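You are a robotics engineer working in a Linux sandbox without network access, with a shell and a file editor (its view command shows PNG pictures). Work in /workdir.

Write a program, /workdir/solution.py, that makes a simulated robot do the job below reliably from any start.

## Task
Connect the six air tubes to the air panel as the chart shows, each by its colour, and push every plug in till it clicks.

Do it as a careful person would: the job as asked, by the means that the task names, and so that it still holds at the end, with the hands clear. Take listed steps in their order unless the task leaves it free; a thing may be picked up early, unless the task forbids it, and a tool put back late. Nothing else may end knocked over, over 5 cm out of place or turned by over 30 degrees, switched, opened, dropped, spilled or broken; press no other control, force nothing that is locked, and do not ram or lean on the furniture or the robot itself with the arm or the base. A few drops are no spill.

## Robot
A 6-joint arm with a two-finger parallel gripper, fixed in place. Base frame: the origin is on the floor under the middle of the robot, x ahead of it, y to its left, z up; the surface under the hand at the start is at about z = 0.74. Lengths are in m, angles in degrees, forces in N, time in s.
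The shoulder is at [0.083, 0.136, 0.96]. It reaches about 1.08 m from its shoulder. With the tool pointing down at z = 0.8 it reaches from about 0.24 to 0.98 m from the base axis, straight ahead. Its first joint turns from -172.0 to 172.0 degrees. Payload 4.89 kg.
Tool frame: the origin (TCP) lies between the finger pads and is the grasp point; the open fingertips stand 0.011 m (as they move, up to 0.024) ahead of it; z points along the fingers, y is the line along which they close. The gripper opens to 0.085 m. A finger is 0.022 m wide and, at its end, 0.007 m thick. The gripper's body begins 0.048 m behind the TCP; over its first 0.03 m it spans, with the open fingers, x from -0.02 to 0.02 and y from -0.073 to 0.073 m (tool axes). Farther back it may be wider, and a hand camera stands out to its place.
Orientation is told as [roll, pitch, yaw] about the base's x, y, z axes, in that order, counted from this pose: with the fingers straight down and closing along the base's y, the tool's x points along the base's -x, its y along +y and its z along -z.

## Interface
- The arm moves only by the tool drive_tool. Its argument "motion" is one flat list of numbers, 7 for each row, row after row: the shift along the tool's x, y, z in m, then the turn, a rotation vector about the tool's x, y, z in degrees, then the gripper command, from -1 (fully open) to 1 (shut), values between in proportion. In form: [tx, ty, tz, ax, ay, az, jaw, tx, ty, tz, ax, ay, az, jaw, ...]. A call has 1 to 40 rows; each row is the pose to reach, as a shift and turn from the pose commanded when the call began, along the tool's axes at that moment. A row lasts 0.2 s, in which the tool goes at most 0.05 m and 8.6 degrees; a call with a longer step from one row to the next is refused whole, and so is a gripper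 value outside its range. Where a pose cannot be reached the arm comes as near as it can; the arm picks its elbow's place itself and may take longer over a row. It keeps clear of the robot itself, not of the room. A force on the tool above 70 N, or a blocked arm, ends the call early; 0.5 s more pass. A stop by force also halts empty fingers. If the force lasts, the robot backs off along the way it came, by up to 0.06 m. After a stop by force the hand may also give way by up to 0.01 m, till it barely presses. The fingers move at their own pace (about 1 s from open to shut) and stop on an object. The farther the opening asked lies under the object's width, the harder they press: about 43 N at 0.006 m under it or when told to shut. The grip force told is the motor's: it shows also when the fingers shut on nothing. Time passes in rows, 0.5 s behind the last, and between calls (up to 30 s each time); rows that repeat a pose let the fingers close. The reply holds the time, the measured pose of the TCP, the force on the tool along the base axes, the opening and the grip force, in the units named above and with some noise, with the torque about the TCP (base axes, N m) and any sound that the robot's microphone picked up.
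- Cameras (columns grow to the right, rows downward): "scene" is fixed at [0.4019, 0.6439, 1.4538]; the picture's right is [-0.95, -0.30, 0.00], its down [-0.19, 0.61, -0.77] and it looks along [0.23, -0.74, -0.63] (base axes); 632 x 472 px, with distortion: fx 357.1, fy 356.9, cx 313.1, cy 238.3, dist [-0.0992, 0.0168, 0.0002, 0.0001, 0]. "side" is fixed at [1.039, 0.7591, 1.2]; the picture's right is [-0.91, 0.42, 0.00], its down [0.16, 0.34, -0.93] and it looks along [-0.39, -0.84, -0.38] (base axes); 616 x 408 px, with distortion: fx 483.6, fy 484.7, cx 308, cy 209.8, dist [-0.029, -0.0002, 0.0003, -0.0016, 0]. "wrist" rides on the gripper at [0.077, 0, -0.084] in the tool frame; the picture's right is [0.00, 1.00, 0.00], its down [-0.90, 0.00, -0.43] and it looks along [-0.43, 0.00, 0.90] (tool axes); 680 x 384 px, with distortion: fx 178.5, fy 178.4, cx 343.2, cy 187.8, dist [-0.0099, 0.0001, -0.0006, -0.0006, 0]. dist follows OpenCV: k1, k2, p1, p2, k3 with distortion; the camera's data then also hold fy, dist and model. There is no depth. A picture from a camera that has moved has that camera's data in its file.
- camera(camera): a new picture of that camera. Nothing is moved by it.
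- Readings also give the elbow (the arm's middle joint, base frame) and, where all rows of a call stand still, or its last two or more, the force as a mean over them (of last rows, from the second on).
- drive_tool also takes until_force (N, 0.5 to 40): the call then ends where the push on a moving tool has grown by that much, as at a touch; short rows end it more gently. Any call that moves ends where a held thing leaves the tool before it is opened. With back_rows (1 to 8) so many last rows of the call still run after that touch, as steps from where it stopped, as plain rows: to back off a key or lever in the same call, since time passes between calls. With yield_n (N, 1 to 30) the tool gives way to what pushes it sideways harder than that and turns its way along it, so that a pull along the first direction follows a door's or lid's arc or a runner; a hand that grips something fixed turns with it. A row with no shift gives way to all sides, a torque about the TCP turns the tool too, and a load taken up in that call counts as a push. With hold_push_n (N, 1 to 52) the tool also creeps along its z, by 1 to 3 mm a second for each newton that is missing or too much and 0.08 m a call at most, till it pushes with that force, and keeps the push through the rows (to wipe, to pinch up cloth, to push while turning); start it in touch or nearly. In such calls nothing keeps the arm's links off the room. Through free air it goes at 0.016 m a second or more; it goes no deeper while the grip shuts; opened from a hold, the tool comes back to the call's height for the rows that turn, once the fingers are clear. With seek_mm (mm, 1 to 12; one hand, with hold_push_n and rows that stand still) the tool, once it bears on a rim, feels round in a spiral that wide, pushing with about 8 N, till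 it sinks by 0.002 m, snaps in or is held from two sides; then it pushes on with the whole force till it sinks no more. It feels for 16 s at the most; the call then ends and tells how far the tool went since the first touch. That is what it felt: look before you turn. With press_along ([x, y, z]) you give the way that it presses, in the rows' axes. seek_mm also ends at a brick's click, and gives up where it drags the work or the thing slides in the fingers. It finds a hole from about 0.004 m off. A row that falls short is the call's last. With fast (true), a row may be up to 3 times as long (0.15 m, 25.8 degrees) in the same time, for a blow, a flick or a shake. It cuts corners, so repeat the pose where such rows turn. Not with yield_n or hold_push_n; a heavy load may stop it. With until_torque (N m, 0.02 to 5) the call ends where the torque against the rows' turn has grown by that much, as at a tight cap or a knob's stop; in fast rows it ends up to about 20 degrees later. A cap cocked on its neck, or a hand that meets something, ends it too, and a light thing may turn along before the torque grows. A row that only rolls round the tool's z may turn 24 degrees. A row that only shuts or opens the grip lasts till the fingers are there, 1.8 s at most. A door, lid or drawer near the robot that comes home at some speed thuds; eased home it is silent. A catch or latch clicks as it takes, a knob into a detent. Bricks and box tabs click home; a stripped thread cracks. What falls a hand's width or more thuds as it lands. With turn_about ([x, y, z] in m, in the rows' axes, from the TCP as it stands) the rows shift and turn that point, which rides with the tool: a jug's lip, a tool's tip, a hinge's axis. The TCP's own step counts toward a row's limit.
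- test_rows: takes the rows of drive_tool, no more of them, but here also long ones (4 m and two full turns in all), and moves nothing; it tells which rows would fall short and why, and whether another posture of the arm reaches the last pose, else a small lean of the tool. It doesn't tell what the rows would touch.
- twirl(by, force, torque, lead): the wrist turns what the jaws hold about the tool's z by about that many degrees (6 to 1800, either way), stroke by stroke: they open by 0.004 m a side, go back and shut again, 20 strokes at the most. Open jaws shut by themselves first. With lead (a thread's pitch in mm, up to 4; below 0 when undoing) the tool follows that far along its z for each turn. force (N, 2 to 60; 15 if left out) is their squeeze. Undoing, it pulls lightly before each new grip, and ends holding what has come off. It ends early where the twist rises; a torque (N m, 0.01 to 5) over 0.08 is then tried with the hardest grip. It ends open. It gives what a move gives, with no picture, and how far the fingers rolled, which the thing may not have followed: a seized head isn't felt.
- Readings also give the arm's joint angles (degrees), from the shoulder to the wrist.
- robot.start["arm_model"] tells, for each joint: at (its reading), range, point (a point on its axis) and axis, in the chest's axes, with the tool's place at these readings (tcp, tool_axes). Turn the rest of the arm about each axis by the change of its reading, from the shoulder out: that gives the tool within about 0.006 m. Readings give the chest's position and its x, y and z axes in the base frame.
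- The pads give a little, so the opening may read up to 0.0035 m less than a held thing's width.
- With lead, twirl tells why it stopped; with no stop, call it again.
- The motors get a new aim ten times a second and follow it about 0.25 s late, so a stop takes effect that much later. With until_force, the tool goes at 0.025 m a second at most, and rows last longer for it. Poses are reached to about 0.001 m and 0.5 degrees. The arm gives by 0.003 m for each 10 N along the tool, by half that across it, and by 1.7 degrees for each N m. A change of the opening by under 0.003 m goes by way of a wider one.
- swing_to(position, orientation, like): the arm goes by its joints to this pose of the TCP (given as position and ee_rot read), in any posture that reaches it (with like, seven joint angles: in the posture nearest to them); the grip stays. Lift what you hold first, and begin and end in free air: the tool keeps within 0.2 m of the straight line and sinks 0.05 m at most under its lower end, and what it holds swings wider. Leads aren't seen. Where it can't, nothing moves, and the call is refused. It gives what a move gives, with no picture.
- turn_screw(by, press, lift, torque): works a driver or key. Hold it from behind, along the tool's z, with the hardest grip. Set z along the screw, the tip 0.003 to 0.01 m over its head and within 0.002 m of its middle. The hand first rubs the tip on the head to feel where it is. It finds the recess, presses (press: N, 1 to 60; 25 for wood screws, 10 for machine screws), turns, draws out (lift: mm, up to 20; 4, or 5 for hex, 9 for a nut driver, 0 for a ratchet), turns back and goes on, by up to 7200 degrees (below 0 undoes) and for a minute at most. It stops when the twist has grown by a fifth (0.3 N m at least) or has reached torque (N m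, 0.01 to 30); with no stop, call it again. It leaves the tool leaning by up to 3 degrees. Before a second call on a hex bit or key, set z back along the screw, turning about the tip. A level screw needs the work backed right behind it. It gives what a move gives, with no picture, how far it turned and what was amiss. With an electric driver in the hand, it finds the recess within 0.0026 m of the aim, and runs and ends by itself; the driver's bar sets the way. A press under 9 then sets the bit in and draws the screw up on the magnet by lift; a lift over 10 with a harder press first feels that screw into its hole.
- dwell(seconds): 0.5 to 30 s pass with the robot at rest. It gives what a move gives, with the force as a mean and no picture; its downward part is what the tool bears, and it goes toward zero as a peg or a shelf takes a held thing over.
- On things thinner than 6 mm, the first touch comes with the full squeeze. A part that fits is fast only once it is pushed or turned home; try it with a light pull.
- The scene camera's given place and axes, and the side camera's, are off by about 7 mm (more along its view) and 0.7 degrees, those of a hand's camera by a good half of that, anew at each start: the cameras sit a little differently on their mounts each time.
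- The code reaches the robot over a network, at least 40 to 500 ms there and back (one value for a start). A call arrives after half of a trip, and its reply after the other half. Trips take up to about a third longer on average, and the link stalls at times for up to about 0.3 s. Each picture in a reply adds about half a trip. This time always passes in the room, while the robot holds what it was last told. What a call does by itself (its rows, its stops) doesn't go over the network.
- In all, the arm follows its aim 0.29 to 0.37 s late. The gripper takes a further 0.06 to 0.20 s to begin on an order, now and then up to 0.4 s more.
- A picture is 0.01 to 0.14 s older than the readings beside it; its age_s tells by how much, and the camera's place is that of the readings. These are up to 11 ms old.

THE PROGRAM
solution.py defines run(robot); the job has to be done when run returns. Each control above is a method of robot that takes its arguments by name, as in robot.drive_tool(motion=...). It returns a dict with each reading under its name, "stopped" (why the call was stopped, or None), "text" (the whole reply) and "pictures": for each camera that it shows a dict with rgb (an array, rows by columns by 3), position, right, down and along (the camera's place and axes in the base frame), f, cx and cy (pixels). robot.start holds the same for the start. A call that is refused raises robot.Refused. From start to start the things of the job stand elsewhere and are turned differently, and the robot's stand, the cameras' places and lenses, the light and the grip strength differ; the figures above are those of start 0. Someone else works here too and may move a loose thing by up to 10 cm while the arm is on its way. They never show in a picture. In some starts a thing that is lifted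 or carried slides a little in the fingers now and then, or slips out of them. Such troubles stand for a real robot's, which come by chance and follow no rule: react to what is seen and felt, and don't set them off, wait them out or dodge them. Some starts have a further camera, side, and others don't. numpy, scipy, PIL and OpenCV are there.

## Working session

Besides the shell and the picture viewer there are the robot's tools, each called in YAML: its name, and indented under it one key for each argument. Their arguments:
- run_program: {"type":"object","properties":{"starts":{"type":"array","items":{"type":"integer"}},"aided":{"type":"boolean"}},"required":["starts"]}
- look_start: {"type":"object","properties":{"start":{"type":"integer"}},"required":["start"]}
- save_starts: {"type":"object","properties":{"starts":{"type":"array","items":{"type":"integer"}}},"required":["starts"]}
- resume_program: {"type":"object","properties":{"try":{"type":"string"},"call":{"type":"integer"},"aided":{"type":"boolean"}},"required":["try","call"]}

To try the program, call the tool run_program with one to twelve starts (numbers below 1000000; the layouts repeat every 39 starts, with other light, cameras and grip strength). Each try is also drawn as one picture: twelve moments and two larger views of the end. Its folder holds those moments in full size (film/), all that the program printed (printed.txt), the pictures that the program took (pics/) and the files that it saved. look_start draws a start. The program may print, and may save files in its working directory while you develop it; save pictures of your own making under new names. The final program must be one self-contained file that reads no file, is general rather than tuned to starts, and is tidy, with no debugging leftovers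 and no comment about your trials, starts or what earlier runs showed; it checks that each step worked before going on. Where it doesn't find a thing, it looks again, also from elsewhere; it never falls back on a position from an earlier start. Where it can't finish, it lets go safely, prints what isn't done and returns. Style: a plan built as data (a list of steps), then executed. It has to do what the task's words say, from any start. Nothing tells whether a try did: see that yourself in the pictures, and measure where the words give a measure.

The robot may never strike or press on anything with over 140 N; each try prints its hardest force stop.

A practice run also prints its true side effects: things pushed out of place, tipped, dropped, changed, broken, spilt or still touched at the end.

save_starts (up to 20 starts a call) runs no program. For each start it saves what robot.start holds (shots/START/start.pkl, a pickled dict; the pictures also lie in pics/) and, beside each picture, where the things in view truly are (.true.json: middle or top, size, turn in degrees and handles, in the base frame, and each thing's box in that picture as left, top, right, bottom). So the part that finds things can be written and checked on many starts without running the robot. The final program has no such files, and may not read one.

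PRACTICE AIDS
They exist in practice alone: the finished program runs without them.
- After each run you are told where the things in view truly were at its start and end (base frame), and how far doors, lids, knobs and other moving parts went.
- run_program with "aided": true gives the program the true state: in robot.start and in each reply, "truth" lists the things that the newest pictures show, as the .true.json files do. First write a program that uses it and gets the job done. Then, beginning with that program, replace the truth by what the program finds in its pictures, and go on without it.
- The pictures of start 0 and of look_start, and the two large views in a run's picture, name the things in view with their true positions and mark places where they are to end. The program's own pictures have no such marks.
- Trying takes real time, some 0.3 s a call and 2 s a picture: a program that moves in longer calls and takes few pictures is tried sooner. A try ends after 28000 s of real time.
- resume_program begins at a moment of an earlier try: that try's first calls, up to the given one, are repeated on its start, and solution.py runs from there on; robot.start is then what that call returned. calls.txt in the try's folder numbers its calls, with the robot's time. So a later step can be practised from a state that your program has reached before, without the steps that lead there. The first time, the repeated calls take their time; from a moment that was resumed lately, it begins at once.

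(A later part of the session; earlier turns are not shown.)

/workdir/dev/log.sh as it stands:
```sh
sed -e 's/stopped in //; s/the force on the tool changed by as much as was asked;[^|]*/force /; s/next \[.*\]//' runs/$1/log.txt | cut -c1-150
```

resume_program:
  try: "032_start260"
  call: 380

```text
start 260: the program ran to its end; ended at 1003 s after 63 calls; force stops 0; side effects: air green a on the floor; air green b on the floor; picture: runs/033_start260/film.png
truly, at the start (base frame, m): black air tube middle [0.748, -0.021, 0.749]; black plug middle [0.845, 0.177, 0.747], turned 158.0 degrees; black plug middle [0.649, -0.218, 0.749], turned -20.0 degrees; blue air tube middle [0.778, -0.101, 0.743]; blue plug middle [0.928, 0.056, 0.747], turned -45.0 degrees; blue plug middle [0.627, -0.258, 0.747], turned -48.0 degrees; white air tube middle [0.677, -0.161, 0.744]; white plug middle [0.786, -0.027, 0.747], turned 144.0 degrees; white plug middle [0.565, -0.293, 0.747], turned -44.0 degrees; red air tube middle [0.847, 0.012, 0.747]; red plug middle [0.917, 0.15, 0.747], turned 152.0 degrees; red plug middle [0.779, -0.127, 0.748], turned -51.0 degrees; green air tube middle [0.71, -0.087, 0.748]; green plug middle [0.825, 0.096, 0.747], turned -33.0 degrees; green plug middle [0.581, -0.259, 0.747], turned 137.0 degrees; yellow air tube middle [0.573, -0.061, 0.743]
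truly, at the end (base frame, m): black air tube middle [0.831, 0.219, 0.736]; black plug middle [0.976, 0.071, 0.776], turned 46.0 degrees; black plug middle [0.727, 0.322, 0.595], turned -152.0 degrees; blue air tube middle [0.771, 0.015, 0.767]; blue plug middle [0.921, 0.016, 0.776], turned 78.0 degrees; blue plug middle [0.776, -0.129, 0.776], turned -133.0 degrees; white air tube middle [0.781, 0.004, 0.771]; white plug middle [0.801, -0.104, 0.776], turned -133.0 degrees; white plug middle [0.882, -0.023, 0.776], turned -121.0 degrees; red air tube middle [0.611, -0.175, 0.77]; red plug middle [0.645, -0.26, 0.776], turned 45.0 degrees; red plug middle [0.702, -0.203, 0.776], turned 45.0 degrees; green air tube middle [0.536, 0.316, 0.004]; green plug middle [0.521, 0.099, 0.007], turned 3.0 degrees; green plug middle [0.582, 0.527, 0.007], turned 164.0 degrees; yellow air tube middle [0.557, -0.19, 0.765]
Not done: black to VALVE P, green to VALVE C, green to FLAP BACK. rounds 1 114 s
```

```bash
cd /workdir && d=$(ls runs | tail -1); sh dev/log.sh $d; cp runs/$d/lift.png view/a.png
```

```text
01 black REGULATOR OUT call 20  
   pick plug [419.2 218.3   6.2] fit 1.04 turn 111 pitch -0.4 cost 0.0 rp [0. 0.] open 22.0 [-5.   0.  17.5]
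   at [418.8 217.9  17.1] F [ 0.3 -0.1  0.2]
   at [420.4 218.2  70.1] F [-1.3  0.8 -0.7]
   at [420.7 217.9 128.3] F [ 0.8 -0.7  0.3]
   at [418.7 218.1 204.4] F [-0.1  0.7 -1. ]
   at [390.4 202.7 298.8] F [ 0.1 -0.5 -0.5]
   at [355.9 184.6 390.2] F [ 0.6  0.6 -0.1]
     ! call 45 ['carry', 'carry']  | heard thud, thud, thud F [-0.1 -0.2  0.9] [315.  170.4 501.4]
   at [325.5 168.9 484.1] F [-0.1 -0.2  0.9]
   at [-71.9 133.  480.9] F [-0.1 -0.1 -0.3]
   at [122.8 139.6 318.3] F [-0.6 -0.3  0.6]
   at [330.  140.1 107.8] F [ 0.2 -0.6 -0.4]
   at [350.  140.2  76.8] F [ 0.2 -0.2  0.1]
   push True [ 0.1 11.5  0.6] roll 8 w 14.1
Not done: black to VALVE P, green to VALVE C, green to FLAP BACK.
```

View /workdir/view/a.png

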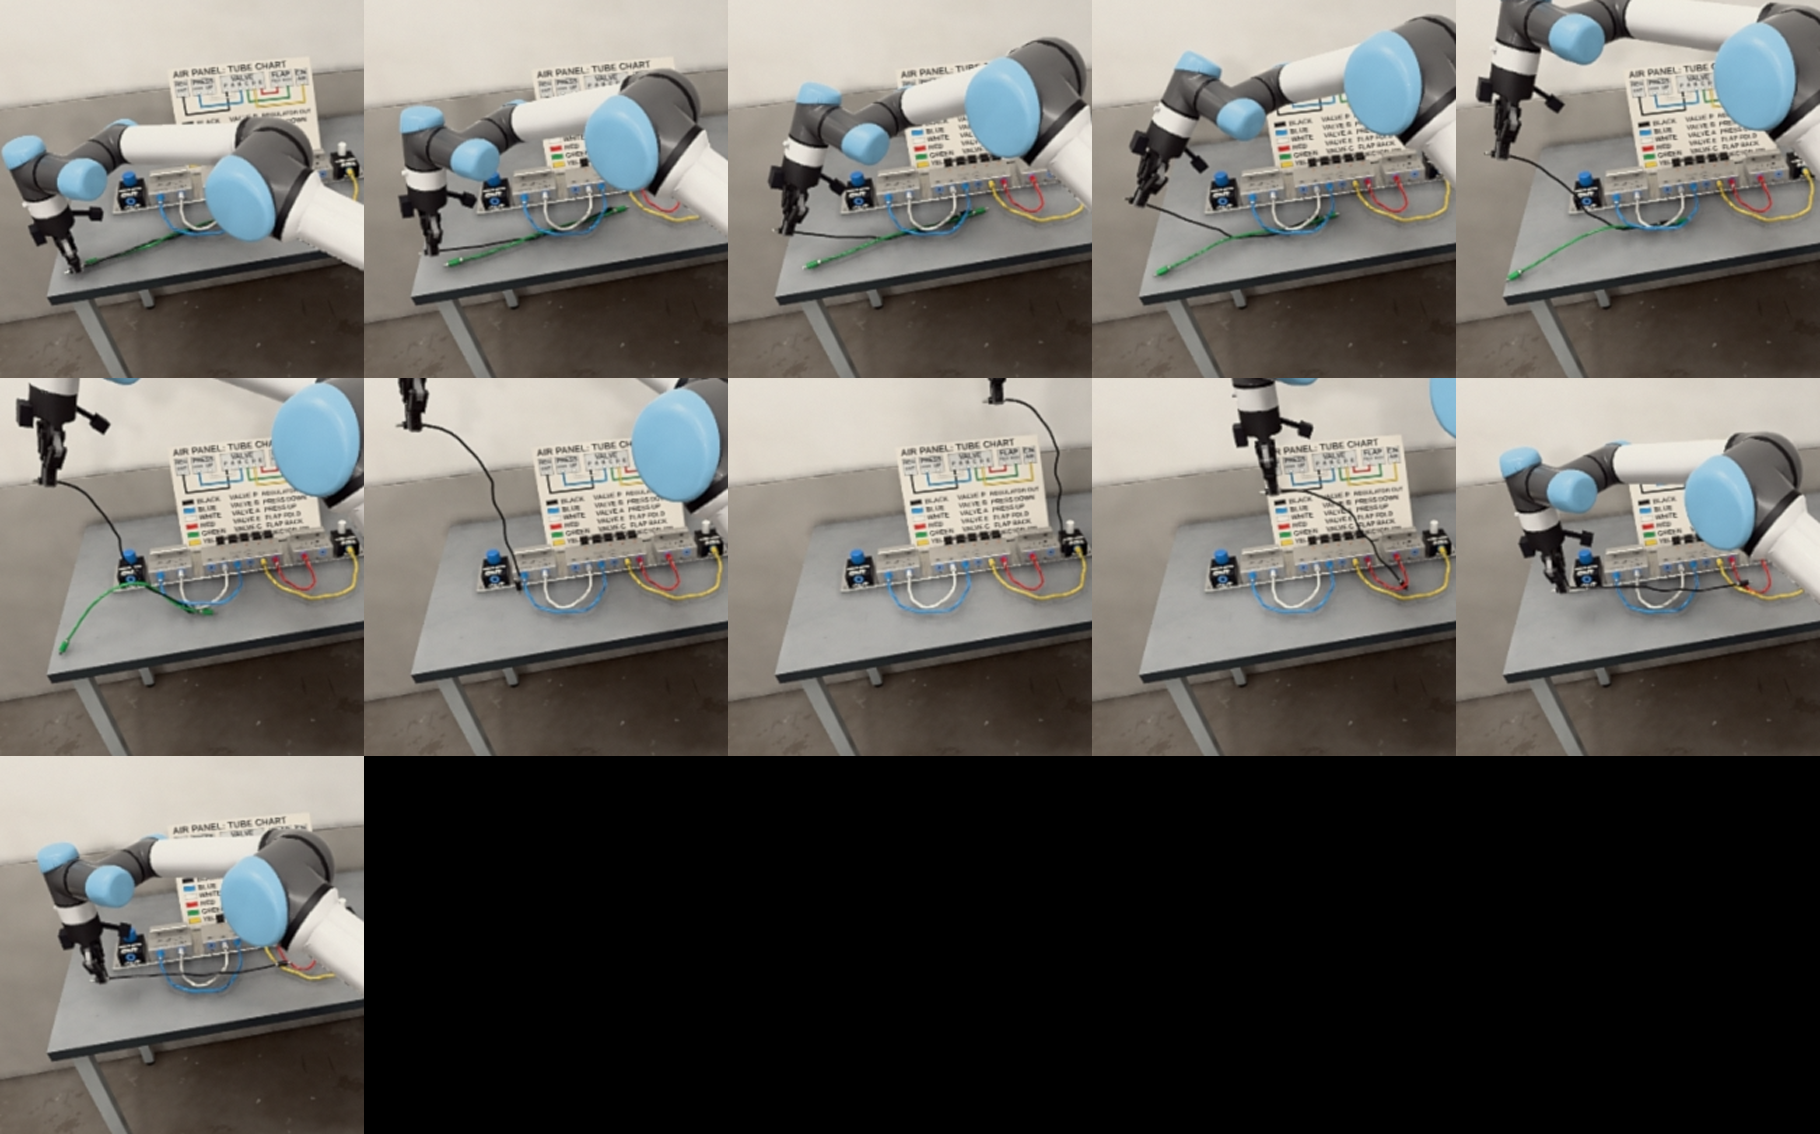

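```bash
cd /workdir; wc -l dev/p1.py dev/p2.py dev/p3.py; cat dev/p3.py
```

```text
  426 dev/p1.py
  311 dev/p2.py
  656 dev/p3.py
 1393 total


# ---------------------------------------------------------------- taking hold

FINGER_END = 0.0236  # from the TCP to the tips of nearly shut fingers
CARRY_HEIGHT = 0.075
SNAG_FORCE = 6.0  # well under the pull that takes a plug out of its port

# A way to take a piece: its radius, the (opening, slide along it) to choose from,
# where it then lies in tool axes, and the widths that the shut fingers may read.
Grip = namedtuple("Grip", "radius choices hold widths")
SLEEVE_GRIP = Grip(SLEEVE_RADIUS, ((0.022, 0), *product([0.0185], (0, 0.004, -0.004, 0.009, -0.009))),
                   (-0.005, 0.0, 0.0175), (0.011, 0.0165))
TUBE_GRIP = Grip(TUBE_RADIUS, ((0.02, 0), (0.014, 0)), (0.0, 0.0, 0.014), (0.003, 0.0165))
# Roll about the piece, lean along it and twist against it (degrees), from the best to the worst.
TILTS = [(0, 0, 0), (10, 0, 0), (-10, 0, 0), (0, -12, 0), (0, 0, 10), (0, 0, -10), (10, -12, 0), (-10, -12, 0),
         (14, 0, 0), (-14, 0, 0), (18, 0, 0), (-18, 0, 0), (0, -22, 0), (28, 0, 0), (-28, 0, 0), (12, -22, 0),
         (-12, -22, 0), (0, 0, 20), (0, 0, -20)]

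# `turn` is the piece's heading from facing the panel; the tool's is `flip` (0 or half a turn) more.
Grasp = namedtuple("Grasp", "cost piece grip position angles opening hold lean turn flip")
# To make room round a piece, the fingertips bear on what lies under `position` and draw it `by` so much.
Rake = namedtuple("Rake", "cost piece position angles by")
RAKE_OPENING = 0.003


def hand_angles(yaw, pitch=0.0, roll=0.0, lean=0.0, outer=Rotation.identity()):
    """The tool's angles round a piece of that yaw and pitch; `outer` turns both once more."""
    turn = outer * Rotation.from_euler("xyz", (roll, pitch, yaw), degrees=True)
    angles = (turn * Rotation.from_euler("y", lean, degrees=True)).as_euler("xyz", degrees=True)
    return wrap(angles, np.array([0.0, 0.0, yaw]))


def hand_points(opening):
    """Points on the outside of the gripper and its camera, in tool axes; the first nine are at the tips."""
    half = opening / 2
    sections = [(FINGER_END, 0.011, half + 0.007), (-0.012, 0.012, half + 0.018), (-0.03, 0.018, half + 0.036),
                (-0.05, 0.02, 0.065), (-0.08, 0.04, 0.068), (-0.14, 0.05, 0.05), (-0.2, 0.06, 0.06)]
    points = [(i * x, j * y, z) for z, x, y in sections for i in (-1, 0, 1) for j in (-1, 0, 1)]
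    points += [(x, y, z) for x in (0.05, 0.105) for y in (-0.045, 0.045) for z in (-0.06, -0.11)]
    return np.array(points + [(-0.085, y, z) for y in (-0.03, 0.03) for z in (-0.07, -0.13)])


def clear_of_panel(panel, position, angles, opening):
    left, front, height = panel.local(position + hand_points(opening) @ tool_axes(angles).T).T
    base = (abs(left) < 0.365) & (front < 0.006) & (height < 0.012)
    blocks = (abs(left) < 0.345) & (front < 0.004) & (height < 0.062)
    knobs = (abs(abs(left) - 0.3) < 0.035) & (front < -0.015) & (height < 0.088)
    chart = (abs(left) < 0.33) & (front < -0.09) & (height < 0.3)
    return not (base | blocks | knobs | chart).any()


def settled(panel, piece, radius):
    """The piece's middle and pitch, mended by what the table allows."""
    pitch, (left, front, height) = -np.degrees(np.arcsin(piece.axis[2])), panel.local(piece.centre)
    if front < TABLE_DEPTH - 0.005:
        if height < radius + 0.0015 and abs(pitch) < 3.5:
            return panel.point(left, front, radius), 0.0
        height = max(height, radius + 0.012 * abs(piece.axis[2]) - 0.0005)
    return panel.point(left, front, height), pitch


def plan_grasp(arm, scene, piece, grip, turns, flip=0):
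    """The best way to take this piece, with its heading counted as one of these turns, or None."""
    panel, grasps = scene.panel, []
    centre, pitch = settled(panel, piece, grip.radius)
    others = scene.others(piece.colour)
    others = others[np.linalg.norm(others - centre, axis=1) < 0.08]
    for turn, (roll, lean, twist) in product(turns, TILTS):
        angles = hand_angles(panel.yaw + turn + twist + flip, -pitch if flip else pitch, roll, lean)
        axes = tool_axes(angles)
        for opening, slide in grip.choices:
            opening += 0.0004 * abs(twist)
            hold = np.add(grip.hold, (slide, 0, 0))
            _, front, height = panel.local(centre + (hand_points(opening)[:9] - hold) @ axes.T).T
            lowest = height[front < TABLE_DEPTH + 0.003 - 0.35 * height].min(initial=1)
            hold[2] += max(0, (0.0003 - lowest) / -axes[2, 2])
            position = centre - axes @ hold
            x, y, z = ((others - position) @ axes).T
            hit = (abs(x) < 0.012) & (abs(y) < opening / 2 + 0.007 + 0.4 * np.maximum(-z, 0)) & (z < FINGER_END - 0.002)
            cost = np.sum(np.minimum(FINGER_END - z[hit], 0.012)) * scene.voxel * 2e9
            cost += 0.06 * (abs(roll) + abs(lean)) + 0.15 * abs(twist) + 0.15 * (opening < 0.019) + (slide / 0.006) ** 2
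            cost += 400 * max(0, hold[2] - 0.0175)
            if hold[2] < FINGER_END - 0.0018:
                grasps.append(Grasp(cost, piece, grip, position, angles, opening, hold, lean, turn + twist, flip))
    for grasp in sorted(grasps, key=lambda grasp: grasp.cost):
        pose = grasp.position, grasp.angles
        if clear_of_panel(panel, *pose, grasp.opening) and arm.reaches(*pose):
            return grasp
    return None


def plan_rake(arm, scene, piece):
    """A way to set the fingertips on a stretch that lies too near the panel to be gripped, or None."""
    panel = scene.panel
    left, front, height = panel.local(piece.centre)
    angles = np.array([0, -12, panel.yaw])
    position = panel.point(left, max(front, 0.016), 0.0) - FINGER_END * tool_axes(angles)[:, 2]
    if front > 0.024 or height > 0.012 or not arm.reaches(position, angles):
        return None
    aside, before, _ = panel.local(scene.others(piece.colour)).T
    cost = 3 + 0.1 * np.sum((abs(aside - left) < 0.026) & (before < 0.08)) + 1000 * max(0, 0.016 - front)
    return Rake(cost, piece, position, angles, -0.055 * panel.inward)


def plan_draw(arm, scene, plug):
    """A way to push a plug on lengthwise over the table, or None. The fingertips go behind its nut,
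    or on its sleeve if another tube lies there."""
    panel, others = scene.panel, scene.others(plug.colour)
    left, front, height = panel.local(plug.centre)
    goal = np.clip(panel.local(plug.centre + 0.06 * plug.axis)[:2], (-0.5, 0.04), (0.41, max(front, 0.23)))
    by = panel.point(*goal, height) - plug.centre
    ahead, aside, over = frame_of(plug) @ (others - plug.centre).T
    crossed = np.any((abs(ahead + 0.032) < 0.013) & (abs(aside) < 0.009) & (over > -0.002))
    position = panel.point(left, front, FINGER_END) - (0.004 if crossed else 0.032) * frame_of(plug)[0]
    angles = np.array([0, 0, panel.yaw + wrap(2 * (yaw_of(plug.axis) - panel.yaw)) / 2])
    if height > 0.012 or by @ plug.axis < 0.035:
        return None
    for spot in (position, position + by):
        if not (clear_of_panel(panel, spot, angles, RAKE_OPENING) and arm.reaches(spot, angles)):
            return None
    loops = np.sum((abs(ahead - 0.015) < 0.06) & (abs(aside) < 0.02) & (over > 0.013))
    return Rake(min(0.1 * loops, 10) + crossed, plug, position, angles, by)


def rake(arm, way):
    """Presses the fingertips on what lies there and draws it over the table."""
    arm.opening = RAKE_OPENING
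    arm.move(way.position + 0.1 * UP + 0.5 * way.by, way.angles, step=0.03)
    arm.move(way.position + 0.045 * UP, way.angles, step=0.005, until_force=SNAG_FORCE)
    arm.move(way.position, way.angles, step=0.002, until_force=4)
    if arm.position[2] > way.position[2] + 0.019:
        raise Trouble(f"the way down to the {way.piece.colour} tube is barred")
    arm.shift(-0.001 * UP)
    arm.shift(way.by, step=0.004, until_force=8)
    arm.shift(0.02 * UP)


def check_held(arm, grasp):
    if not grasp.grip.widths[0] < arm.width < grasp.grip.widths[1]:
        raise Trouble(f"the fingers, {1000 * arm.width:.0f} mm apart, don't hold the {grasp.piece.colour} tube as meant")


def pick(arm, panel, grasp):
    """Takes the piece; the grasp that is returned tells where it lies in the fingers."""
    position, angles, down = grasp.position, grasp.angles, tool_axes(grasp.angles)[:, 2]
    arm.opening = grasp.opening
    over = position - 0.02 * down + 0.04 * UP
    arm.follow([(np.r_[over[:2], max(over[2], panel.table_z + 0.115)], angles), (over, angles)], step=0.03, rest=2)
    arm.move(position - 0.02 * down, angles, step=0.005, until_force=SNAG_FORCE, rest=2)
    if np.linalg.norm(position - 0.02 * down - arm.position) > 0.006:
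        raise Trouble(f"the way down to the {grasp.piece.colour} tube is barred")
    arm.move(position, angles, step=0.002, until_force=8, rest=2)
    hold = grasp.hold + (position - arm.position) @ arm.axes * (1, 0, 1) + (0, 0, 0.001)
    if hold[2] > FINGER_END + 0.002 * (grasp.grip is TUBE_GRIP):
        raise Trouble(f"the fingers don't get round the {grasp.piece.colour} tube")
    arm.grip(0.0)
    check_held(arm, grasp)
    return grasp._replace(hold=hold)


# ---------------------------------------------------------------- carrying

def tube_length(colour):
    left, right = CHART[colour]
    return PORTS[left] - PORTS[right] + 0.24


def held_place(arm, panel, grasp):
    return panel.local(arm.position + arm.axes @ grasp.hold)


def air_pose(arm, panel, grasp, place, turn, pitch=0):
    """The tool's pose with the held piece at this place. Where the arm can't take it, the wrist turns
    less far, the fingers point outward, or the piece stays nearer."""
    point, yaw = panel.point(*place), turn + grasp.flip
    yaws = [yaw] + [np.sign(yaw) * limit for limit in (190, 175, 160, 145) if limit < abs(yaw)]
    for _ in range(20):
        for tilt, yaw in product(range(0, 31 if place[2] < 0.15 else 51, 10), yaws):
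            outer = Rotation.from_rotvec(-tilt * heading(yaw_of(point) + 90), degrees=True)
            angles = hand_angles(panel.yaw + yaw, -pitch if grasp.flip else pitch, 0, grasp.lean, outer)
            position = point - tool_axes(angles) @ grasp.hold
            if arm.reaches(position, angles):
                return position, angles
        point = handier(point)
    raise Trouble(f"the {grasp.piece.colour} tube can't be carried that way")


def level_angles(arm, panel, grasp, place, turn):
    """The tool's angles with the held piece level at this place, rolled as far as the arm needs."""
    for roll in (0, 8, -8, 16, -16, 24, -24, 30):
        angles = hand_angles(panel.yaw + turn, roll=roll, lean=grasp.lean)
        if arm.reaches(panel.point(*place) - tool_axes(angles) @ grasp.hold, angles):
            return angles
    return None


def carry(arm, panel, grasp, path, gently=False, rest=1):
    """Takes the held piece through a list of (place, turn[, pitch]); `gently` ends it where the tube is caught."""
    options = {"until_force": SNAG_FORCE} if gently else {}
    poses = [air_pose(arm, panel, grasp, *point) for point in path]
    while not arm.follow(poses, step=0.015, turn=6, rest=rest, **options):
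        check_held(arm, grasp)
        if "force" in arm.stopped:
            raise Caught(f"the {grasp.piece.colour} tube is caught")
        gaps = [np.linalg.norm(position - arm.position) for position, _ in poses]
        if len(poses) == 1:
            break
        poses = poses[min(int(np.argmin(gaps)) + 1, len(poses) - 1):]
    check_held(arm, grasp)


def lift_out(arm, scene, grasp, length):
    """Draws this length of tube out from among the others: first lengthwise, then ever more steeply up."""
    panel, room = scene.panel, np.clip(scene.room_ahead(grasp.piece) - 0.04, -0.03, 0.05)
    left, front, height = held_place(arm, panel, grasp)
    ahead, along = heading(grasp.turn)[:2]
    path = []
    for onward, rise, pitch in ((min(room, 0), 0.012, 0), (room, 0.065, -15), (0.1, 0.12, -30), (0.12, 0.2, -40)):
        place = np.clip((left + onward * along, front - onward * ahead),
                        (-0.46, min(front + rise, 0.05)), (0.42, max(front, 0.2)))
        path.append(((*place, max(height, 0.0) + rise), grasp.turn, pitch))
    path.append(((left - 0.1 * along, 0.5 * front + 0.06, length + 0.03), grasp.turn))
    carry(arm, panel, grasp, [point for point in path if point[0][2] <= length + 0.03], gently=True)


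def lay_out(arm, panel, grasp, length, head, turn):
    """Lays the hanging tube down in a straight line, on top of the others, till the held end is over `head`."""
    ahead, along = heading(turn)[:2]
    way = np.array([along, -ahead])
    carry(arm, panel, grasp, [((*(head - (length - 0.03) * way), length + 0.03), turn)], rest=5)
    carry(arm, panel, grasp, [((*(head - share * way), 0.09 + share), turn) for share in (0.5 * length, 0.02)]
          + [((*head, CARRY_HEIGHT), turn)])


def clearest(scene, colour, places):
    """Which of these places (one or more points: left, front) has least of other tubes round it;
    early ones are preferred."""
    others = scene.panel.local(scene.others(colour))[:, :2]
    crowd = [ramp(cKDTree(np.reshape(place, (-1, 2))).query(others)[0], 0.04, 0.015).sum() for place in places]
    return int(np.argmin(np.add(crowd, 2 * np.arange(len(places)))))


def set_down(arm, panel, grasp):
    """Lowers the held piece till it rests on something."""
    height = held_place(arm, panel, grasp)[2]
    tips = (arm.position + hand_points(LOOK_OPENING)[:9] @ arm.axes.T)[:, 2].min() - panel.table_z
    arm.shift(-min(height - grasp.grip.radius, tips - 0.002) * UP, step=0.005, until_force=3)


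def let_go(arm, panel):
    """Opens the fingers and takes them up, clear of the tubes."""
    arm.grip(max(0.02, arm.opening, min(arm.width + 0.004, 0.03)))
    arm.move(arm.position - 0.03 * arm.axes[:, 2], step=0.01, rest=0)
    left, front, height = panel.local(arm.position)
    arm.move(arm.within_reach(panel.point(left, max(front, 0.04), max(height, 0.15)), arm.angles), rest=0)


# ---------------------------------------------------------------- plugging in

def push(arm, panel):
    """Feels for the hole and pushes; True if the plug clicks."""
    mark = len(arm.sounds)
    arm.drive([(arm.position, arm.angles)] * 3, hold_push_n=18, seek_mm=6,
              press_along=[float(v) for v in panel.inward @ arm.axes])
    arm.shift(0.00015 * arm.force, rest=2)
    return arm.heard("snap", mark) > 0


def take_at_port(arm, panel, colour, port, front):
    """Grips the plug that stands in this port squarely by its sleeve."""
    plug = Piece(colour, panel.point(PORTS[port], front, PORT_HEIGHT), panel.inward, 1.0)
    grasp = Grasp(0.0, plug, SLEEVE_GRIP, None, None, 0.019, np.array(SLEEVE_GRIP.hold), 0, 0, 0)
    angles = level_angles(arm, panel, grasp, (PORTS[port], SEATED - 0.004, PORT_HEIGHT), 0)
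    if angles is None:
        raise Trouble(f"{port} is out of reach")
    arm.grip(grasp.opening)
    arm.move(plug.centre - tool_axes(angles) @ grasp.hold, angles, step=0.003, until_force=SNAG_FORCE, rest=2)
< truncated lines 284-406 >
...            found += [way._replace(cost=way.cost + doubt) for way in self.partings(scene, plug)]
        if min([way.cost for way in found], default=np.inf) > RELAY_COST:
            found += self.tube_ways(scene, step)
        if self.is_loose(step.colour):
            found = [way._replace(cost=way.cost + self.hindrance(scene, way.piece)) for way in found]
        return sorted(found, key=lambda way: way.cost)

    def partings(self, scene, plug):
        """Ways to part this plug from one that lies tight against it; only a loose tube stays where it is drawn."""
        near = [other for colour in COLOURS if colour != plug.colour and self.open_steps(colour)
                for other in scene.plugs(colour) if np.linalg.norm(other.centre - plug.centre) < 0.032]
        draws = [plan_draw(self.arm, scene, piece) for piece in near + [plug]
                 if near and piece.fit > 0.75 and self.is_loose(piece.colour)]
        return [way._replace(piece=plug, cost=PARTING_COST + 3 * self.relays[plug.colour] + way.cost)
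                for way in sorted(filter(None, draws), key=lambda way: way.cost)]

    def hindrance(self, scene, piece):
        """The cost of drawing a loose tube out by this piece: another may ride up on it, or a loop hold it down."""
        riding = looped = 0.0
        for other in set(COLOURS) - {piece.colour}:
            if not self.is_loose(other):
                over = scene.clouds[other] - piece.centre
                looped += ramp(np.linalg.norm(over[over[:, 2] > 0.01, :2], axis=1).min(initial=1.0), 0.07, 0.025)
            elif len(rider := scene.lying_on(piece.colour, other)) >= 12:
                free = np.median(np.linalg.norm(rider - piece.centre, axis=1))
                riding = max(riding, 0.12 + max(0, tube_length(piece.colour) - free - 0.12))
        return 40 * riding + 4 * looped

    def turns(self, plug, step):
        """The wrist's turns to take this plug at; a tube that is in at one end has to bend the right way."""
        turn = yaw_of(plug.axis) - self.panel.yaw
        if self.is_loose(step.colour):
            return sorted({wrap(turn, 30), wrap(turn, -30)})
        return [wrap(turn, 100 * step.side)]

    def tube_ways(self, scene, step):
        """Grasps on the tube itself; the nearer to a free end, the better."""
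        cloud, loose, rated = scene.clouds[step.colour], self.is_loose(step.colour), []
        if not len(cloud):
            return []
        root = np.median(cloud, axis=0) if loose else self.root(step)
        span = (0, np.inf) if loose else (0.1, max(self.hooks.get(step.colour, np.inf) - 0.025, 0.16))
        for piece in scene.stretches(step.colour):
            away = np.linalg.norm(piece.centre - root)
            if self.panel.local(piece.centre)[1] < TABLE_DEPTH - 0.012 and span[0] <= away < span[1]:
                rated.append((away, piece._replace(axis=piece.axis * np.sign(piece.axis @ (piece.centre - root)))))
        farthest, found = max([away for away, _ in rated], default=0), []
        for away, piece in sorted(rated, key=lambda pair: -pair[0])[:20]:
            turn = yaw_of(piece.axis) - self.panel.yaw
            turn = wrap(turn, -60 if loose else 100 * step.side)
            flip = -180 * np.sign(turn) * (abs(turn) > 120)
            for way in filter(None, (plan_grasp(self.arm, scene, piece, TUBE_GRIP, [turn], flip),
                                     plan_rake(self.arm, scene, piece))):
                cost = RELAY_COST - 1 + 3 * self.relays[step.colour] + way.cost + 30 * (farthest - away)
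                found.append(way._replace(cost=cost + self.failed_at(piece)))
        return found

    def failed_at(self, piece):
        """The cost of the tries that have failed at this piece."""
        return FAILURE_COST * sum(np.linalg.norm(piece.centre - spot) < 0.015 for spot in self.failures)

    def barred(self, scene, step):
        """Whether another tube lies where the plug has to go."""
        left, front, height = self.panel.local(scene.others(step.colour)).T
        return np.sum((abs(left - PORTS[step.port]) < 0.014) & (abs(front - 0.03) < 0.018) & (abs(height - 0.045) < 0.02)) > 8

    def rank(self, scene, colour):
        """The lower, the sooner: tubes that hang off the table, those that loops would wall in, the outer ones."""
        steps = self.open_steps(colour)
        ways = self.ways(scene, steps[0])
        if not ways:
            return 100 + self.tries[colour]
        near, far = np.percentile(self.panel.local(scene.clouds[colour])[:, 1], (12, 96))
        urgency = max(24 * ramp(far, 0.275, 0.295), 16 * ramp(near, 0.065, 0.045), 8 * ramp(far, 0.2, 0.26))
        urgency = (urgency + 10 * far + 4 * ramp(near, 0.045, 0.02)) * self.is_loose(colour)
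        delay = 20 * any(self.barred(scene, step) for step in steps) + 2 * self.tries[colour]
        return 0.6 * ways[0].cost - urgency + delay + 0.4 * list(FIRST_SIDE).index(colour)

    def plan(self, scene):
        """The steps that are still to do, in the order that suits this scene: checks, a begun tube, the rest."""
        colours = [c for c in COLOURS if self.open_steps(c) and self.tries[c] < MOST_TRIES_PER_TUBE]
        begun = [c for c in colours if not self.is_loose(c)
                 and self.tries[c] < (2 if self.barred(scene, self.open_steps(c)[0]) else 6)]
        rest = [c for c in colours if c not in begun]
        if not (begun or self.doubted):
            rest.sort(key=lambda colour: self.rank(scene, colour))
        steps = [step for colour in begun + rest for step in self.open_steps(colour)]
        return sorted(steps, key=lambda step: step not in self.doubted)

    def attempt(self, scene, step):
        """One try at a step; whatever comes of it, the hand ends empty and clear."""
        self.tries[step.colour] += 1
        self.held = way = None
        try:
            if step in self.doubted:
                self.press_home(step)
            elif (way := next(iter(self.ways(scene, step)), None)) is None:
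                raise Trouble(f"no way is seen to take the {step.colour} tube")
            elif isinstance(way, Grasp) and way.grip is SLEEVE_GRIP:
                self.connect(scene, step, way)
            else:
                self.lay_anew(scene, step, way)
        except Trouble as trouble:
            print(f"{step.port}: {trouble}")
            if way:
                self.failures.append(way.piece.centre)
                if isinstance(trouble, Caught) and not self.is_loose(step.colour):
                    self.note_hook(scene, step, way)
            if self.held and self.arm.width > self.held[0].grip.widths[0]:
                self.put_back(scene, *self.held)
        let_go(self.arm, self.panel)

    def note_hook(self, scene, step, grasp):
        """Notes where a begun tube that was caught may run under another."""
        reach = np.linalg.norm(grasp.piece.centre - self.root(step))
        over = np.concatenate([scene.lying_on(step.colour, other) for other in COLOURS if other != step.colour])
        away = np.linalg.norm(over - self.root(step), axis=1)
        away = away[(away > reach - 0.15) & (away < reach + 0.05)]
        if len(away) >= 12:
            self.hooks[step.colour] = np.percentile(away, 10)
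        elif grasp.grip is SLEEVE_GRIP:
            self.hooks[step.colour] = reach - 0.05

    def take(self, grasp):
        """Picks the piece up and notes where it can go back to."""
        grasp = pick(self.arm, self.panel, grasp)
        self.held = grasp, held_place(self.arm, self.panel, grasp)[:2], grasp.turn
        return grasp

    def put_back(self, scene, grasp, place, turn):
        """Sets the held piece down near this place, where it is easy to take again."""
        arm, panel = self.arm, self.panel
        shifts = [(0, 0), (0.03, 0), (-0.03, 0), (0, 0.03), (0, -0.03), (0.06, 0), (-0.06, 0)]
        places = [np.clip(place + shift, (-0.55, 0.07), (0.41, 0.22)) for shift in shifts]
        left, front, height = held_place(arm, panel, grasp)
        path = [((left, max(front, 0.06), max(height, CARRY_HEIGHT)), arm.angles[2] - panel.yaw - grasp.flip),
                ((*places[clearest(scene, grasp.piece.colour, places)], CARRY_HEIGHT), turn)]
        with suppress(Trouble):
            carry(arm, panel, grasp, path, gently=True)
        set_down(arm, panel, grasp)

    def connect(self, scene, step, grasp):
        """Takes a plug and puts it in. A tube's first plug draws it out and lays it on top of the others."""
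        arm, panel, port, side = self.arm, self.panel, PORTS[step.port], step.side
        near = inspect(arm, panel, grasp.piece.centre, grasp.turn)
        plug = refine_plug(near.sights, panel, grasp.piece, 0.003, 0.15)
        grasp = plan_grasp(arm, near, plug, SLEEVE_GRIP, self.turns(plug, step))
        if plug.fit < 0.7 or grasp is None:
            raise Trouble(f"the {step.colour} plug isn't there to be taken")
        partings = self.partings(scene, plug) if grasp.cost > PARTING_COST else []
        if partings and partings[0].cost < grasp.cost:
            self.lay_anew(scene, step, partings[0])
            return
        if grasp.cost > CROWDED + self.failed_at(plug):
            raise Trouble(f"other tubes crowd the {step.colour} plug")
        grasp = self.take(grasp)
        left, front, _ = held_place(arm, panel, grasp)
        if self.is_loose(step.colour):
            lift_out(arm, scene, grasp, tube_length(step.colour))
            lay_out(arm, panel, grasp, tube_length(step.colour), *first_lay(scene, step))
            self.held = grasp, np.array([port + 0.05 * side, 0.14]), 90 * side
            path = [((port + 0.04 * side, 0.085, CARRY_HEIGHT), 45 * side)]
        else:
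            bow = 0.08 * side * ramp(abs(grasp.turn), 90, 180)
            path = [((left, max(front, 0.045), CARRY_HEIGHT), grasp.turn),
                    ((0.5 * (left + port) + bow, 0.5 * front + 0.04, CARRY_HEIGHT), 0.5 * grasp.turn)]
        carry(arm, panel, grasp, path + [((port, 0.045, CARRY_HEIGHT), 0)], gently=True)
        insert(arm, panel, grasp, step.port)
        self.done.add(step)
        self.pulled.discard(step)
        self.hooks.pop(step.colour, None)
        self.tries[step.colour] = self.relays[step.colour] = 0

    def lay_anew(self, scene, step, way):
        """Moves a tube, where the fingers get at it, so that this step's plug lies free on the table."""
        self.relays[step.colour] += 1
        if isinstance(way, Rake):
            rake(self.arm, way)
            self.failures.append(way.position - FINGER_END * UP)  # counts only if the tube is still there
            return
        grasp = self.take(way)
        (self.lay_aside if self.is_loose(step.colour) else self.swing_round)(scene, step, grasp)
        self.hooks.pop(step.colour, None)
        set_down(self.arm, self.panel, grasp)

    def lay_aside(self, scene, step, grasp):
        """Draws a loose tube out and brings it over the clearest lane."""
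        arm, panel, length = self.arm, self.panel, tube_length(step.colour)
        middle = np.median(scene.clouds[step.colour], axis=0)
        behind = min(length, 0.5 * length + np.linalg.norm(grasp.piece.centre - middle))
        ends = product((-0.37, -0.42, -0.3, -0.2, -0.1), (0.13, 0.1, 0.16, 0.19, 0.215))
        ends = [end for end in ends if can_take(arm, panel, *end, -90)] + [(0.0, 0.19)]
        lanes = [np.linspace(end, np.add(end, (length, 0)), 20) for end in ends]
        head = np.add(ends[clearest(scene, step.colour, lanes)], (length - behind, 0))
        lift_out(arm, scene, grasp, behind)
        lay_out(arm, panel, grasp, behind, head, -90)

    def swing_round(self, scene, step, grasp):
        """Lifts a begun tube, drawing it back first if it is hooked, and bends it over a clear place."""
        arm, panel, side, length = self.arm, self.panel, step.side, tube_length(step.colour)
        left, front, height = held_place(arm, panel, grasp)
        root = panel.local(self.root(step))[0]
        reach = np.hypot(left - root, front)
        to_plug = [np.linalg.norm(plug.centre - grasp.piece.centre) for plug in scene.plugs(step.colour)
                   if plug.fit > 0.8 and panel.local(plug.centre)[1] < TABLE_DEPTH]
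        held = max([reach] + [length - gap for gap in to_plug if gap < 0.16]) - 0.03
        bends = np.radians(np.roll([102, 110, 94, 85], 1 - self.relays[step.colour]))
        radius = np.minimum(held / bends, 0.12)
        onward = np.c_[side * np.sin(bends), np.cos(bends)]
        heads = np.c_[root + side * radius * (1 - np.cos(bends)), 0.03 + radius * np.sin(bends)]
        heads += (held - radius * bends)[:, None] * onward
        best = clearest(scene, step.colour, heads + (length - 0.03 - held) * onward)
        turn, top = side * (180 - np.degrees(bends[best])), PORT_HEIGHT + 0.5 * reach
        path = [((left, 0.95 * front, 0.05), grasp.turn)]
        if step.colour in self.hooks:
            back = 0.35 * reach * heading(grasp.turn)
            path = [((left - back[1], max(front + back[0], 0.06), height + 0.05), grasp.turn, 15)]
        path += [((root + 0.65 * (left - root), 0.65 * front, top), grasp.turn, -30),
                 ((root + 0.76 * (heads[best, 0] - root), 0.76 * heads[best, 1], top), turn, -30),
                 ((*heads[best], CARRY_HEIGHT), turn, -20), ((*heads[best], 0.055), turn)]
        carry(arm, panel, grasp, path, gently=True)

    def press_home(self, step):
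        """Pushes a plug that stands in its port with no click to vouch for it, and tries it with a pull."""
        arm, panel, port = self.arm, self.panel, PORTS[step.port]
        self.doubted.remove(step)
        arm.opening = 0.019
        arm.follow([(panel.point(port, front, 0.115), (0, 0, panel.yaw)) for front in (0.06, 0.025)])
        grasp = take_at_port(arm, panel, step.colour, step.port, SEATED + 0.002)
        if not (push(arm, panel) or holds_fast(arm, panel)):
            self.held = grasp, np.array([port, 0.14]), 90 * step.side
            arm.shift(-0.02 * panel.inward, step=0.005)
            insert(arm, panel, grasp, step.port)
        self.done.add(step)
        self.pulled.add(step)
        self.tries[step.colour] -= 1


def run(robot):
    arm = Arm(robot)
    try:
        panel = find_panel(arm, [View(picture) for picture in robot.start["pictures"].values()])
    except Trouble as trouble:
        print(f"No tube is connected: {trouble}.")
        return
    job = Job(arm, panel)
    for _ in range(MOST_TRIES):
        scene = survey(arm, panel)
        job.review(scene)
        plan = job.plan(scene)
        if not plan:
            break
        job.attempt(scene, plan[0])
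    arm.move(panel.point(0, 0.2, 0.25), (0, 0, panel.yaw))
    missing = [f"{step.colour} to {step.port}" for colour in COLOURS for step in job.open_steps(colour)]
    print("Not done: " + ", ".join(missing) + "." if missing else "All twelve plugs clicked in.")
```

```bash
cd /workdir; cat dev/mk.py
```

```text
import sys
s=''.join(open('dev/%s.py'%p).read() for p in ('p1','p2','p3'))
open('dev/m.py','w').write(s)
if len(sys.argv)>1: open('solution.py','w').write(s+''.join(open('dev/%s.py'%p).read() for p in sys.argv[1:] if p!='final'))
```

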